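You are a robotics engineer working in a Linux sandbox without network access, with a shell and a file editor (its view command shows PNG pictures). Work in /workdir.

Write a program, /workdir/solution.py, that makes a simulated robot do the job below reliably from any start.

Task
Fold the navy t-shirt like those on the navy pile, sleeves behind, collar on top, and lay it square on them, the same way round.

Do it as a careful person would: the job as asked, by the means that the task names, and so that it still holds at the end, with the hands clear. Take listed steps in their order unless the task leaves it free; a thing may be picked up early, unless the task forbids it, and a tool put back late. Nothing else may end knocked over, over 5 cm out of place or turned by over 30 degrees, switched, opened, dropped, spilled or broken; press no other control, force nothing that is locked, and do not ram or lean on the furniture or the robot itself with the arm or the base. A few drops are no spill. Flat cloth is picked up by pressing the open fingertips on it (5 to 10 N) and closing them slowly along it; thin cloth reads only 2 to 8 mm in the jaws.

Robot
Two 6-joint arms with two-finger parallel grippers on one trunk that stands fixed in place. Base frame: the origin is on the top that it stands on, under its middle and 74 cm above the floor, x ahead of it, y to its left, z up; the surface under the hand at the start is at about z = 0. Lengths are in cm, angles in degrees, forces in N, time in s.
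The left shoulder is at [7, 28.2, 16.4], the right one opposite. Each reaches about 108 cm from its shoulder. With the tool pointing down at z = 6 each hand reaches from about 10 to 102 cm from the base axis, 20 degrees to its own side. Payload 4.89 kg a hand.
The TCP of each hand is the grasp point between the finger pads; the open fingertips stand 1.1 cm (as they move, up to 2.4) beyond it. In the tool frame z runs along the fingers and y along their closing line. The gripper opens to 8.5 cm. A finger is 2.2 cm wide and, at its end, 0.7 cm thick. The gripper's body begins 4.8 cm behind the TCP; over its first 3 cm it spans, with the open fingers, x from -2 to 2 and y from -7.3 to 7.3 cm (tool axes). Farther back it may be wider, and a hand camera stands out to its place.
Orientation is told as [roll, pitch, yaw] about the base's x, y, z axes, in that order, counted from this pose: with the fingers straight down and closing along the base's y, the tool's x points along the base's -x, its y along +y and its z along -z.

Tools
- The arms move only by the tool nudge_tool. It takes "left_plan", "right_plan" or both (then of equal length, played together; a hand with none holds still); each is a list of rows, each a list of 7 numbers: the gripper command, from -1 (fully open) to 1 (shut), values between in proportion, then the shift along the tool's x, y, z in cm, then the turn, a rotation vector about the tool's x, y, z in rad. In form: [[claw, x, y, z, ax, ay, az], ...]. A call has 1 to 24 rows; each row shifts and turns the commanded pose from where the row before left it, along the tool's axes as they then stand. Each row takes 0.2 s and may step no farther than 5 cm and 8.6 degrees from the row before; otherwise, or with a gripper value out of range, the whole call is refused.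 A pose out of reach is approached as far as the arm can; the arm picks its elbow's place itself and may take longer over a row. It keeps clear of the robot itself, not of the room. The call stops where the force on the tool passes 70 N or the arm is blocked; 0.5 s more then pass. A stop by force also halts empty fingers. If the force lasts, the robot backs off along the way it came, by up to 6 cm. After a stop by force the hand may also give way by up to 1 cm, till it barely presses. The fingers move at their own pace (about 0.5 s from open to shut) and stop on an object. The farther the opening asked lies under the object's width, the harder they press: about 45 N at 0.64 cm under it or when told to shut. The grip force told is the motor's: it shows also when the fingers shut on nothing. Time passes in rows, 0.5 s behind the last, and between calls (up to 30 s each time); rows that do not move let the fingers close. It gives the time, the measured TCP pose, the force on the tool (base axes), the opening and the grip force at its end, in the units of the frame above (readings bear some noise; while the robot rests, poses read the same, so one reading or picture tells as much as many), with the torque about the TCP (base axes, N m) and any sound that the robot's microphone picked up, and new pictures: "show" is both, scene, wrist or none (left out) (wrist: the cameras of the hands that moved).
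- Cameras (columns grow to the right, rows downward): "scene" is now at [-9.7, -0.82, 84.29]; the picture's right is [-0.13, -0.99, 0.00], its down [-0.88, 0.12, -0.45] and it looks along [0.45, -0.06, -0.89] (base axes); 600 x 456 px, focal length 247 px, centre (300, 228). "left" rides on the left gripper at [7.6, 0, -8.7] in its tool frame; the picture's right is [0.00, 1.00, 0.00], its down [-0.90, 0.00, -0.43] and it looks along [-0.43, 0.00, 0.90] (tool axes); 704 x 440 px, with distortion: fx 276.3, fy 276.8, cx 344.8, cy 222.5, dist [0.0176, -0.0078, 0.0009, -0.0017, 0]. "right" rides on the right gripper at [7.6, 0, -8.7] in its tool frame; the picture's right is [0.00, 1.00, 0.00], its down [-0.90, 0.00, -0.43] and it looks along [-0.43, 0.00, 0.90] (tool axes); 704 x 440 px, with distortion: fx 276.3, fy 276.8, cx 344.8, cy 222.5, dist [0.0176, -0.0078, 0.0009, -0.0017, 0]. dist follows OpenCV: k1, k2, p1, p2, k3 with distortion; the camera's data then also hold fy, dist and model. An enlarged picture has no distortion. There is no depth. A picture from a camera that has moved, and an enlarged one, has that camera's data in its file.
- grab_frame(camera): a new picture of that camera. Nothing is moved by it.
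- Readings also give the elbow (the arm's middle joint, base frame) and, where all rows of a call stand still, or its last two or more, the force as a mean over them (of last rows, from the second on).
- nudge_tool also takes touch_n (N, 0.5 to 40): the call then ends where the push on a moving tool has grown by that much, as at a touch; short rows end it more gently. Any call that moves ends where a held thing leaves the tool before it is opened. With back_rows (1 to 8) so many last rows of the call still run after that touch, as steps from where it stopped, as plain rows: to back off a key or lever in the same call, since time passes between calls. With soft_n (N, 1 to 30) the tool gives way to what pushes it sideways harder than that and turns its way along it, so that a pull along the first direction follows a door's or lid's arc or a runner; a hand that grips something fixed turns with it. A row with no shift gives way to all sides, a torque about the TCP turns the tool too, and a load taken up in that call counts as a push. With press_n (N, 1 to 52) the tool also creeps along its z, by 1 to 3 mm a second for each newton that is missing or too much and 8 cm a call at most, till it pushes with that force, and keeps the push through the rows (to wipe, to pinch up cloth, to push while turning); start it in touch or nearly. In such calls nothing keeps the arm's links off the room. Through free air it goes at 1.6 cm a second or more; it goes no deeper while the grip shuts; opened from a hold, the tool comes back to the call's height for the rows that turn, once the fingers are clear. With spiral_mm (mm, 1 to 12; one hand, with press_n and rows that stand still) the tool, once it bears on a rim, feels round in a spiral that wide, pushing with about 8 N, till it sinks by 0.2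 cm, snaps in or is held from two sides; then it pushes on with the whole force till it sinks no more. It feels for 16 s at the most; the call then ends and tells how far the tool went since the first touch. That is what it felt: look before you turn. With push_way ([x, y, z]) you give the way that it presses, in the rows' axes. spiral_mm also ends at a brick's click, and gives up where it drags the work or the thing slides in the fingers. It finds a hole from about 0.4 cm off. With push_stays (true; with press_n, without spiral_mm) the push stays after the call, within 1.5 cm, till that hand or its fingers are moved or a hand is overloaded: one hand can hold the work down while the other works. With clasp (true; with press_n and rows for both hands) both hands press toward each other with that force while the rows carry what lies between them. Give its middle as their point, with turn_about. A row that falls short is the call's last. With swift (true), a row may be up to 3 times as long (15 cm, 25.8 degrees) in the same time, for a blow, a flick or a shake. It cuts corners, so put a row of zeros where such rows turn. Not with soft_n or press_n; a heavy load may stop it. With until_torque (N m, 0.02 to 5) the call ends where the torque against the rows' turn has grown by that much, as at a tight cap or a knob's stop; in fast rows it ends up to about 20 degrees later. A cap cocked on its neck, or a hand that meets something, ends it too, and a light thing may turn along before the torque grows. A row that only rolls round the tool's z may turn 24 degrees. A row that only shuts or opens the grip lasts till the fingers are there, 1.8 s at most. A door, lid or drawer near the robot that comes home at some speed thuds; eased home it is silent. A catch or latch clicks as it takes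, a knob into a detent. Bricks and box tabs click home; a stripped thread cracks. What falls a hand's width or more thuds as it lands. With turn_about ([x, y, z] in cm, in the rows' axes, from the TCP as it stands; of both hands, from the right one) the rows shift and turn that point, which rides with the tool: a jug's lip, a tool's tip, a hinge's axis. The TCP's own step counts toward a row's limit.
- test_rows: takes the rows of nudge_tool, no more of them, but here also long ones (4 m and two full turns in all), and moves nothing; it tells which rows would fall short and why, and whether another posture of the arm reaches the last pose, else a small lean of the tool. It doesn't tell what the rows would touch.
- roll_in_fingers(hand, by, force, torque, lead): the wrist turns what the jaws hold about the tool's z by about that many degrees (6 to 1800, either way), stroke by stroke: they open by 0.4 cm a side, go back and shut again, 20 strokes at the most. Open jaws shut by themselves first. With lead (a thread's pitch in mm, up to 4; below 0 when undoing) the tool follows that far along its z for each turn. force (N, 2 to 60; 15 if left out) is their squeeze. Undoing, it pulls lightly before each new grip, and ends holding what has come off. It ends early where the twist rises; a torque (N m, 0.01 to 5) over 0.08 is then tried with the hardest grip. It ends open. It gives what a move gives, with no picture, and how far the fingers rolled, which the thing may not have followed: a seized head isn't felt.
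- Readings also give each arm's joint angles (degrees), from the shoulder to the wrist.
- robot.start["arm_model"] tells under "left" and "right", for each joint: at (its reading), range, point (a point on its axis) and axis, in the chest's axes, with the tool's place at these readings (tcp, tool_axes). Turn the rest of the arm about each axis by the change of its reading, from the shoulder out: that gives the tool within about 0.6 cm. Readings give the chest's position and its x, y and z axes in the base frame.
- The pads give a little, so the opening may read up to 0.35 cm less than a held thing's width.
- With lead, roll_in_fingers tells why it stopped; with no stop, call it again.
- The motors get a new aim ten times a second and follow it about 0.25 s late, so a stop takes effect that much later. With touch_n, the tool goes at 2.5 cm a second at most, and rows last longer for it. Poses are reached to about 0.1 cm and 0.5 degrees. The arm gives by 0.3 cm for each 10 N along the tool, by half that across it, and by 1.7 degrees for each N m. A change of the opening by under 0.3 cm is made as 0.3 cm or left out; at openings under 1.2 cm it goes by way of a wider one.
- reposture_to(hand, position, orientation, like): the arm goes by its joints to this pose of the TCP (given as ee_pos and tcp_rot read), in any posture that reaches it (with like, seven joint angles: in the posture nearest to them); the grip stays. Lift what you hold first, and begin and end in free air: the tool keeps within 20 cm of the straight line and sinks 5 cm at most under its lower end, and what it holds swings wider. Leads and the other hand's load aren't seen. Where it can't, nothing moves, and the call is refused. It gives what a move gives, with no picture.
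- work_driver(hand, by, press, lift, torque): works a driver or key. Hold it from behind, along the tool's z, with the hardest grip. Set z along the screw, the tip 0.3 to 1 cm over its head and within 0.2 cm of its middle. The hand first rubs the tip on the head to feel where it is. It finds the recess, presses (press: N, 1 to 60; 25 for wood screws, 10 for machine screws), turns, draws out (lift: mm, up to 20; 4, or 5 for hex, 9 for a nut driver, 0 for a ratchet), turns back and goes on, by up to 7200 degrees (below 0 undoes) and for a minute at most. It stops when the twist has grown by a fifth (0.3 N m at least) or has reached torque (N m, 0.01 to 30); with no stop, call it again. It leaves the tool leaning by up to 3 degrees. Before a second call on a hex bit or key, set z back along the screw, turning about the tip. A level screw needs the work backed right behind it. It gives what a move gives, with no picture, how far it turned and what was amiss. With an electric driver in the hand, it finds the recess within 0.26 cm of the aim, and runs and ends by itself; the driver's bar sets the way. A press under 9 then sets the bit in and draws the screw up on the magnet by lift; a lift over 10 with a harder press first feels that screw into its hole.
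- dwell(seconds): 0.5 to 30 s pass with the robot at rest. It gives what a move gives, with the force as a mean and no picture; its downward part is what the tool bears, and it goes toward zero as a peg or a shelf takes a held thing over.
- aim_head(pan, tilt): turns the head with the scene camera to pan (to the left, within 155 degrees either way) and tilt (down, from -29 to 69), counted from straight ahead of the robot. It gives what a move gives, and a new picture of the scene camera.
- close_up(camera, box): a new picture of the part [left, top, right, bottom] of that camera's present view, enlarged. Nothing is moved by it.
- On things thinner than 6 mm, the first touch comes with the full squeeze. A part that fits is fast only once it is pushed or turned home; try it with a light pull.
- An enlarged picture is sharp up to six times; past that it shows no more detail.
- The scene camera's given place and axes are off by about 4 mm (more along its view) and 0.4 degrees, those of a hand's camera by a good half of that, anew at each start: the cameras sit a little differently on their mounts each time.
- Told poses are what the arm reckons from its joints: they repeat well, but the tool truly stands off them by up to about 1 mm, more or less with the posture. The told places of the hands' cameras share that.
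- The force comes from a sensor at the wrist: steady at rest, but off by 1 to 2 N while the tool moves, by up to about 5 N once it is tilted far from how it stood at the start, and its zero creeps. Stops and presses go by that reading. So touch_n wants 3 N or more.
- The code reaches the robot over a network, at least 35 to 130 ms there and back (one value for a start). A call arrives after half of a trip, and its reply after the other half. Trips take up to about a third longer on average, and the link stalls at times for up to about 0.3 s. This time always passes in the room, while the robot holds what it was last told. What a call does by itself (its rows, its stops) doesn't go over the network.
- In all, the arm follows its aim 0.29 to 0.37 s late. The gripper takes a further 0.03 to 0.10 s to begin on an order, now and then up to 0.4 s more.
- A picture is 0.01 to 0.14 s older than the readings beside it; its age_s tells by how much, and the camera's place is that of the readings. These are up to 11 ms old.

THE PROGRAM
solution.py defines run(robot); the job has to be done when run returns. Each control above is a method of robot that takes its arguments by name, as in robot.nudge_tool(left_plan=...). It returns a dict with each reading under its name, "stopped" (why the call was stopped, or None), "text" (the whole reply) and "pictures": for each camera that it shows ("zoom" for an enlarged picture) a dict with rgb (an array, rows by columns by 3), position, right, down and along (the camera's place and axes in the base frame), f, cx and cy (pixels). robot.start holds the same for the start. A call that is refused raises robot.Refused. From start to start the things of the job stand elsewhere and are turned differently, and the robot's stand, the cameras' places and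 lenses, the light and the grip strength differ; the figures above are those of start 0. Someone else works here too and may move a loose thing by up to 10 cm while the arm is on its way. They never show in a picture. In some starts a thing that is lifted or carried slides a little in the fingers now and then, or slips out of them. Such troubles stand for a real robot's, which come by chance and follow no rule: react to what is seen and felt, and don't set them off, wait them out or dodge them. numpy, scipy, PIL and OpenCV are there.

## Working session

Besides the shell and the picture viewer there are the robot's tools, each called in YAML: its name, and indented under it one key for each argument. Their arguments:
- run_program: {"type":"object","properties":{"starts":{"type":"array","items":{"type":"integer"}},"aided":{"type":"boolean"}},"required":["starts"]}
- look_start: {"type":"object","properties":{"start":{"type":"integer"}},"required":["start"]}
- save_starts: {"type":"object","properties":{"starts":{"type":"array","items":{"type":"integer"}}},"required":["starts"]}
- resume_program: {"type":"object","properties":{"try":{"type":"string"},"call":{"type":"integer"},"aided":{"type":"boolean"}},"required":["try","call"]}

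Start 0 reads:
clock: 0.0
left_ee_pos: [67.51, 33.2, 24.18]
left_tcp_rot: [0.0, 0.0, 0.0]
left_wrist_force: [0.0, 0.0, 0.0]
left_torque: [0.0, 0.0, 0.0]
left_gripper_width: 8.51
left_gripper_force: 0.0
left_joint angles: [-4.3, 17.0, 0.0, 85.7, 102.8, 90.0, -4.3]
left_elbow: [18.41, 42.19, 56.99]
right_ee_pos: [53.84, -15.73, 31.3]
right_tcp_rot: [0.1, -0.1, 0.0]
right_wrist_force: [0.0, 0.0, 0.0]
right_torque: [0.0, 0.0, 0.0]
right_gripper_width: 8.51
right_gripper_force: 0.0
right_joint angles: [14.5, 5.1, 0.0, 89.6, 94.9, 89.9, 14.6]
right_elbow: [9.49, -40.39, 58.71]
chest position: [-0.01, 0.01, 16.4]
chest axes: [[1.0, 0.0, 0.0], [0.0, 1.0, 0.0], [0.0, 0.0, 1.0]]
head pan, tilt: [-7.5, 63.1]
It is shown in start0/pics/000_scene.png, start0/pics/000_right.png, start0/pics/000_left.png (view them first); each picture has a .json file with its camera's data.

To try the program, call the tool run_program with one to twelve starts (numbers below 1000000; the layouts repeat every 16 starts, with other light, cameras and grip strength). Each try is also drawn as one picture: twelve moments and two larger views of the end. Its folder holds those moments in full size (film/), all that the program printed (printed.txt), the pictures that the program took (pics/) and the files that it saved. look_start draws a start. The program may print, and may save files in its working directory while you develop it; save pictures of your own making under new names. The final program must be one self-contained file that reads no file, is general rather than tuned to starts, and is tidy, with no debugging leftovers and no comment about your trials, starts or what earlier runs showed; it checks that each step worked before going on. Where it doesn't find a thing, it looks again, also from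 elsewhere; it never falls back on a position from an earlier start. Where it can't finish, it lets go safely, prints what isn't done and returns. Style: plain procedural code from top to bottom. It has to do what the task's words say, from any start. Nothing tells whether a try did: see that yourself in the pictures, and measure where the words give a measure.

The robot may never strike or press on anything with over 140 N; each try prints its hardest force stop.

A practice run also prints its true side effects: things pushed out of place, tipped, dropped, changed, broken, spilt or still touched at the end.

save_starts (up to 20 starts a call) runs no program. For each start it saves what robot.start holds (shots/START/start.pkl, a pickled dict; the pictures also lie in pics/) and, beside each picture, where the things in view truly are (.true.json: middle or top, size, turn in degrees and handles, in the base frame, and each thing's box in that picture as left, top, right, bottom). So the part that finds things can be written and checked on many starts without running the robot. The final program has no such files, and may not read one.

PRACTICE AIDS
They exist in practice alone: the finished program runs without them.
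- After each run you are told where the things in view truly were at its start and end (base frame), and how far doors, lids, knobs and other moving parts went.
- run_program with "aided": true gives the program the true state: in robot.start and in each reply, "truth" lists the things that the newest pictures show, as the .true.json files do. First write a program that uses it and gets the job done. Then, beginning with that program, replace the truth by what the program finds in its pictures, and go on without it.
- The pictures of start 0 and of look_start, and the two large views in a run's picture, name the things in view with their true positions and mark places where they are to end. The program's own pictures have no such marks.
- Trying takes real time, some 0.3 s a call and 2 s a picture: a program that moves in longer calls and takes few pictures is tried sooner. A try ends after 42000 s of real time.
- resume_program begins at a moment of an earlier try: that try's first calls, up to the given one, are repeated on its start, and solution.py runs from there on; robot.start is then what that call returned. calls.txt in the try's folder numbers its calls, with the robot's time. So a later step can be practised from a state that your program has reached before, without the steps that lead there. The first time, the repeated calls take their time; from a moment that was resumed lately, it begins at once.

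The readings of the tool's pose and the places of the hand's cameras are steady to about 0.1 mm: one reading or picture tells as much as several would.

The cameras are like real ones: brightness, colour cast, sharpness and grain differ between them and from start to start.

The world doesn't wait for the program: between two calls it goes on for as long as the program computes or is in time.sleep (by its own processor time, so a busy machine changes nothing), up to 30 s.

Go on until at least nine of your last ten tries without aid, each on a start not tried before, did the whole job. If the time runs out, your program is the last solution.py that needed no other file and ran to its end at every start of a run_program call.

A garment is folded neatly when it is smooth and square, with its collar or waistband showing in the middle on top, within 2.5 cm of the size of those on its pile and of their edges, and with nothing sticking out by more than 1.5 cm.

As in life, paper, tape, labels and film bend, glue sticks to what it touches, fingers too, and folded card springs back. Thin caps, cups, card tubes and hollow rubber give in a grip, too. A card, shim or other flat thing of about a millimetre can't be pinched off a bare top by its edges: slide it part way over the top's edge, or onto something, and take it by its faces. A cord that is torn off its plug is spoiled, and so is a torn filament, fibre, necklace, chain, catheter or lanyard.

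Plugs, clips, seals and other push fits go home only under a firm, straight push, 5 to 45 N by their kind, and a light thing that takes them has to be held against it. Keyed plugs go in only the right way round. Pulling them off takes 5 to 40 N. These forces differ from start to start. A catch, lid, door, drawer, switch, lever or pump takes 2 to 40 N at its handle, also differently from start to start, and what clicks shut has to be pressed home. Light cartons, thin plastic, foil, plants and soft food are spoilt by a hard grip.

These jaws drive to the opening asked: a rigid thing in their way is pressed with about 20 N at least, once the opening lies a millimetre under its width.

```bash
cd /workdir; ls -laR . | head -60; cat start0/pics/*.json; nproc; free -g
```

```text
.:
total 16
drwxr-xr-x  4 agent agent 4096 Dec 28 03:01 .
drwxr-xr-x 22 root  root  4096 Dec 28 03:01 ..
drwxr-xr-x  2 agent agent 4096 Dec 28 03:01 pics
drwxr-xr-x  3 agent agent 4096 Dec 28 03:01 start0

./pics:
total 8
drwxr-xr-x 2 agent agent 4096 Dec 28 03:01 .
drwxr-xr-x 4 agent agent 4096 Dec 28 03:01 ..

./start0:
total 12
drwxr-xr-x 3 agent agent 4096 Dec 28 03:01 .
drwxr-xr-x 4 agent agent 4096 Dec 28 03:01 ..
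drwxr-xr-x 2 agent agent 4096 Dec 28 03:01 pics

./start0/pics:
total 1092
drwxr-xr-x 2 agent agent   4096 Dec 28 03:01 .
drwxr-xr-x 3 agent agent   4096 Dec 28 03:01 ..
-rw-r--r-- 1 agent agent    272 Jan  1  1970 000_left.json
-rw-r--r-- 1 agent agent 315083 Jan  1  1970 000_left.png
-rw-r--r-- 1 agent agent    272 Jan  1  1970 000_right.json
-rw-r--r-- 1 agent agent 392281 Jan  1  1970 000_right.png
-rw-r--r-- 1 agent agent    194 Jan  1  1970 000_scene.json
-rw-r--r-- 1 agent agent 388923 Jan  1  1970 000_scene.png
{"position": [59.87, 33.24, 32.9], "right": [-0.0009, 1.0, -0.0015], "down": [0.9022, 0.0015, 0.4314], "along": [0.4314, -0.0008, -0.9022], "f": 276.3, "cx": 344.8, "cy": 222.5, "fy": 276.8, "dist": [0.0176, -0.0078, 0.0009, -0.0017, 0], "model": "radial", "age_s": 0.043}{"position": [46.18, -15.75, 39.95], "right": [-0.0013, 1.0, 0.0003], "down": [0.9017, 0.0011, 0.4324], "along": [0.4324, 0.0008, -0.9017], "f": 276.3, "cx": 344.8, "cy": 222.5, "fy": 276.8, "dist": [0.0176, -0.0078, 0.0009, -0.0017, 0], "model": "radial", "age_s": 0.048}{"position": [-9.7, -0.82, 84.29], "right": [-0.1302, -0.9915, 0.0], "down": [-0.8845, 0.1162, -0.4518], "along": [0.448, -0.0588, -0.8921], "f": 247.1, "cx": 300.0, "cy": 228.0, "age_s": 0.035}2
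               total        used        free      shared  buff/cache   available
Mem:               3           0           3           0           0           3
Swap:              0           0           0
```

View /workdir/start0/pics/000_scene.png

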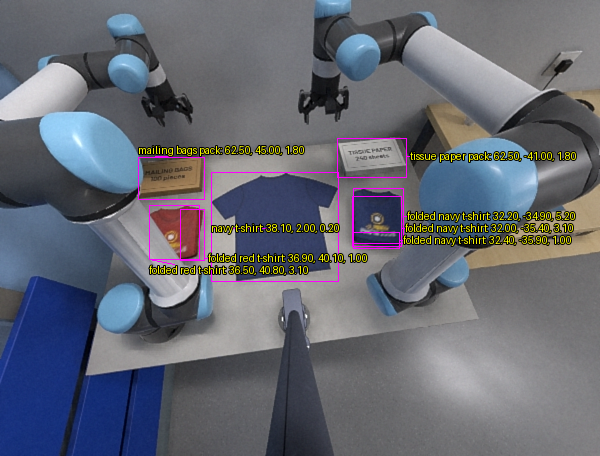

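View /workdir/start0/pics/000_right.png

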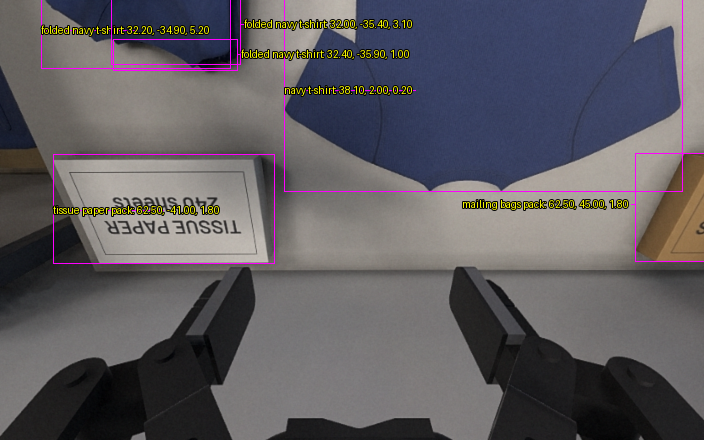

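View /workdir/start0/pics/000_left.png

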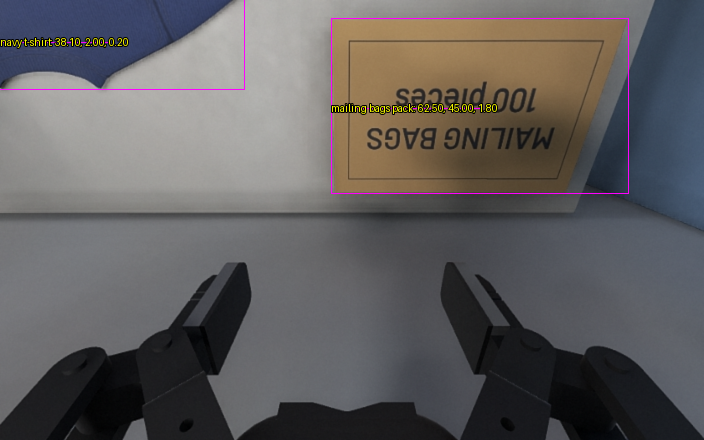

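save_starts:
  starts: [0,1,2,3,4,5,6,7,8,9,10,11,12,13,14,15]

```text
shots/0: start.pkl, pics/000_scene.true.json, pics/000_right.true.json, pics/000_left.true.json
shots/1: start.pkl, pics/000_scene.true.json, pics/000_right.true.json, pics/000_left.true.json
shots/2: start.pkl, pics/000_scene.true.json, pics/000_right.true.json, pics/000_left.true.json
shots/3: start.pkl, pics/000_scene.true.json, pics/000_right.true.json, pics/000_left.true.json
shots/4: start.pkl, pics/000_scene.true.json, pics/000_right.true.json, pics/000_left.true.json
shots/5: start.pkl, pics/000_scene.true.json, pics/000_right.true.json, pics/000_left.true.json
shots/6: start.pkl, pics/000_scene.true.json, pics/000_right.true.json, pics/000_left.true.json
shots/7: start.pkl, pics/000_scene.true.json, pics/000_right.true.json, pics/000_left.true.json
shots/8: start.pkl, pics/000_scene.true.json, pics/000_right.true.json, pics/000_left.true.json
shots/9: start.pkl, pics/000_scene.true.json, pics/000_right.true.json, pics/000_left.true.json
shots/10: start.pkl, pics/000_scene.true.json, pics/000_right.true.json, pics/000_left.true.json
shots/11: start.pkl, pics/000_scene.true.json, pics/000_right.true.json, pics/000_left.true.json
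shots/12: start.pkl, pics/000_scene.true.json, pics/000_right.true.json, pics/000_left.true.json
shots/13: start.pkl, pics/000_scene.true.json, pics/000_right.true.json, pics/000_left.true.json
shots/14: start.pkl, pics/000_scene.true.json, pics/000_right.true.json, pics/000_left.true.json
shots/15: start.pkl, pics/000_scene.true.json, pics/000_right.true.json, pics/000_left.true.json
```

```bash
cd /workdir; ls -R shots/0; cat shots/0/pics/000_scene.true.json; python3 -c "
import pickle,pprint
d=pickle.load(open('shots/0/start.pkl','rb'))
for k,v in d.items():
    if k=='pictures':
        for c,p in v.items():
            print(c,{a:(b if a!='rgb' else b.shape) for a,b in p.items()})
    else:
        print(k); pprint.pprint(v,width=200)
"; python3 -c "import cv2,numpy,scipy,sys;print(cv2.__version__,numpy.__version__,scipy.__version__,sys.version)"; pip list 2>/dev/null
```

```text
shots/0:
pics
start.pkl

shots/0/pics:
000_left.json
000_left.png
000_left.true.json
000_right.json
000_right.png
000_right.true.json
000_scene.json
000_scene.png
000_scene.true.json
{"time_s": 0.0, "things": [{"name": "navy t-shirt", "centre": [38.1, 2.0, 0.2], "corners": [[49.6, 27.2, 0.3], [15.0, 18.6, 0.2], [15.0, -14.7, 0.2], [49.6, -23.2, 0.3]], "top_z": 0.8, "own_corners": [[15.0, -14.7, 0.2], [15.0, 18.6, 0.2], [49.6, 27.2, 0.3], [49.6, -23.2, 0.3]], "lies_open": 1.0, "neck": [58.4, 2.0, 0.2], "box": [211, 172, 338, 281]}, {"name": "mailing bags pack", "centre": [62.5, 45.0, 1.8], "size": [26.0, 16.0, 3.5], "yaw": -90.0, "tilt": 0, "foot_top_z": [0.0, 3.5], "box": [138, 157, 204, 199]}, {"name": "folded red t-shirt", "centre": [36.5, 40.8, 3.1], "size": [18.9, 22.9, 2.1], "yaw": -89.0, "tilt": 0, "foot_top_z": [1.8, 4.3], "box": [149, 205, 199, 259]}, {"name": "folded navy t-shirt",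 "centre": [32.2, -34.9, 5.2], "size": [18.9, 22.9, 2.1], "yaw": -105.0, "tilt": 0, "foot_top_z": [4.2, 6.2], "box": [353, 188, 403, 243]}, {"name": "folded red t-shirt", "centre": [36.9, 40.1, 1.0], "size": [18.9, 22.9, 2.1], "yaw": -91.0, "tilt": 0, "foot_top_z": [-0.2, 2.2], "box": [180, 209, 204, 260]}, {"name": "tissue paper pack", "centre": [62.5, -41.0, 1.8], "size": [26.0, 16.0, 3.5], "yaw": -90.0, "tilt": 0, "foot_top_z": [0.0, 3.5], "box": [337, 138, 406, 177]}, {"name": "folded navy t-shirt", "centre": [32.0, -35.4, 3.1], "size": [18.9, 22.9, 2.1], "yaw": -103.0, "tilt": 0, "foot_top_z": [1.8, 4.3], "box": [352, 196, 401, 246]}, {"name": "folded navy t-shirt", "centre": [32.4, -35.9, 1.0], "size": [18.9, 22.9, 2.1], "yaw": -106.0, "tilt": 0, "foot_top_z": [-0.2, 2.2], "box": [353, 232, 399, 248]}]}stopped
None
text
('clock: 0.0\n'
 'left_ee_pos: [67.51, 33.2, 24.18]\n'
 'left_tcp_rot: [0.0, 0.0, 0.0]\n'
 'left_wrist_force: [0.0, 0.0, 0.0]\n'
 'left_torque: [0.0, 0.0, 0.0]\n'
 'left_gripper_width: 8.51\n'
 'left_gripper_force: 0.0\n'
 'left_joint angles: [-4.3, 17.0, 0.0, 85.7, 102.8, 90.0, -4.3]\n'
 'left_elbow: [18.41, 42.19, 56.99]\n'
 'right_ee_pos: [53.84, -15.73, 31.3]\n'
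 'right_tcp_rot: [0.1, -0.1, 0.0]\n'
 'right_wrist_force: [0.0, 0.0, 0.0]\n'
 'right_torque: [0.0, 0.0, 0.0]\n'
 'right_gripper_width: 8.51\n'
 'right_gripper_force: 0.0\n'
 'right_joint angles: [14.5, 5.1, 0.0, 89.6, 94.9, 89.9, 14.6]\n'
 'right_elbow: [9.49, -40.39, 58.71]\n'
 'chest position: [-0.01, 0.01, 16.4]\n'
 'chest axes: [[1.0, 0.0, 0.0], [0.0, 1.0, 0.0], [0.0, 0.0, 1.0]]\n'
 'head pan, tilt: [-7.5, 63.1]')
clock
0.0
left_ee_pos
[67.51, 33.2, 24.18]
left_tcp_rot
[0.0, 0.0, 0.0]
left_wrist_force
[0.0, 0.0, 0.0]
left_torque
[0.0, 0.0, 0.0]
left_gripper_width
8.51
left_gripper_force
0.0
left_joint angles
[-4.3, 17.0, 0.0, 85.7, 102.8, 90.0, -4.3]
left_elbow
[18.41, 42.19, 56.99]
right_ee_pos
[53.84, -15.73, 31.3]
right_tcp_rot
[0.1, -0.1, 0.0]
right_wrist_force
[0.0, 0.0, 0.0]
right_torque
[0.0, 0.0, 0.0]
right_gripper_width
8.51
right_gripper_force
0.0
right_joint angles
[14.5, 5.1, 0.0, 89.6, 94.9, 89.9, 14.6]
right_elbow
[9.49, -40.39, 58.71]
chest position
[-0.01, 0.01, 16.4]
chest axes
[[1.0, 0.0, 0.0], [0.0, 1.0, 0.0], [0.0, 0.0, 1.0]]
head pan, tilt
[-7.5, 63.1]
scene {'position': array([-9.7 , -0.82, 84.29]), 'right': array([-0.1302, -0.9915,  0.    ]), 'down': array([-0.8845,  0.1162, -0.4518]), 'along': array([ 0.448 , -0.0588, -0.8921]), 'f': 247.1, 'cx': 300.0, 'cy': 228.0, 'age_s': 0.035, 'rgb': (456, 600, 3)}
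right {'position': array([ 46.18, -15.75,  39.95]), 'right': array([-1.3e-03,  1.0e+00,  3.0e-04]), 'down': array([0.9017, 0.0011, 0.4324]), 'along': array([ 4.324e-01,  8.000e-04, -9.017e-01]), 'f': 276.3, 'cx': 344.8, 'cy': 222.5, 'fy': 276.8, 'dist': array([ 0.0176, -0.0078,  0.0009, -0.0017,  0.    ]), 'model': 'radial', 'age_s': 0.048, 'rgb': (440, 704, 3)}
left {'position': array([59.87, 33.24, 32.9 ]), 'right': array([-9.0e-04,  1.0e+00, -1.5e-03]), 'down': array([0.9022, 0.0015, 0.4314]), 'along': array([ 4.314e-01, -8.000e-04, -9.022e-01]), 'f': 276.3, 'cx': 344.8, 'cy': 222.5, 'fy': 276.8, 'dist': array([ 0.0176, -0.0078,  0.0009, -0.0017,  0.    ]), 'model': 'radial', 'age_s': 0.043, 'rgb': (440, 704, 3)}
arm_model
{'left': {'at': [-4.34, 17.0, 0.0, 85.74, 102.77, 89.98, -4.35],
          'axis': [[0.0, 0.0, -1.0], [-0.0757, 0.9971, 0.0], [0.0, 0.0, 0.0], [-0.0757, 0.9971, 0.0], [0.0757, -0.9971, 0.0], [0.9971, 0.0757, 0.0006], [-0.0006, 0.0004, 1.0]],
          'point': [[6.0, 42.0, 0.0], [7.04, 28.24, 0.0], [7.04, 28.24, 0.0], [18.44, 42.24, 40.65], [56.57, 45.14, 32.0], [57.53, 32.47, 32.0], [67.51, 33.23, 22.01]],
          'range': [[-170.0, 170.0], [-95.0, 112.0], [0.0, 0.0], [2.0, 164.0], [-66.0, 273.0], [-170.0, 170.0], [-175.0, 175.0]],
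          'slides': [False, False, False, False, False, False, False],
          'tcp': [67.51, 33.22, 7.81],
          'tool_axes': [[-1.0, 0.0001, -0.0006], [0.0001, 1.0, -0.0004], [0.0006, -0.0004, -1.0]]},
 'right': {'at': [14.54, 5.13, 0.0, 89.64, 94.87, 89.95, 14.55],
           'axis': [[0.0, 0.0, 1.0], [-0.2511, 0.968, 0.0], [0.0, 0.0, 0.0], [-0.2511, 0.968, 0.0], [0.2511, -0.968, 0.0], [-0.968, -0.2511, -0.0018], [0.0015, 0.0013, -1.0]],
           'point': [[6.0, -42.0, 0.0], [2.53, -28.64, 0.0], [2.53, -28.64, 0.0], [9.5, -40.37, 42.33], [47.31, -30.56, 39.08], [44.13, -18.27, 39.08], [53.82, -15.74, 29.09]],
           'range': [[-170.0, 170.0], [-95.0, 112.0], [0.0, 0.0], [2.0, 164.0], [-66.0, 273.0], [-170.0, 170.0], [-175.0, 175.0]],
           'slides': [False, False, False, False, False, False, False],
           'tcp': [53.84, -15.72, 14.89],
           'tool_axes': [[-1.0, 0.0002, -0.0015], [0.0002, 1.0, 0.0013], [0.0015, 0.0013, -1.0]]}}
4.12.0 2.3.5 1.16.1 3.13.15 (main, Aug  5 2026, 12:25:43) [GCC 15.3.0]
```

```bash
cd /workdir; mkdir -p work; cat > work/mont.py <<'E'
import pickle,numpy as np,cv2
for g in range(4):
    ims=[]
    for s in range(g*4,g*4+4):
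        d=pickle.load(open(f'shots/{s}/start.pkl','rb'))
        im=np.ascontiguousarray(d['pictures']['scene']['rgb'][:,:,::-1])
        im=cv2.resize(im,(840,638),interpolation=cv2.INTER_CUBIC)
        cv2.putText(im,str(s),(10,30),0,1,(0,255,255),2)
        ims.append(im)
    cv2.imwrite(f'work/m{g}.png',np.vstack([np.hstack(ims[:2]),np.hstack(ims[2:])]))
E
python3 work/mont.py
```

```text
(no output)
```

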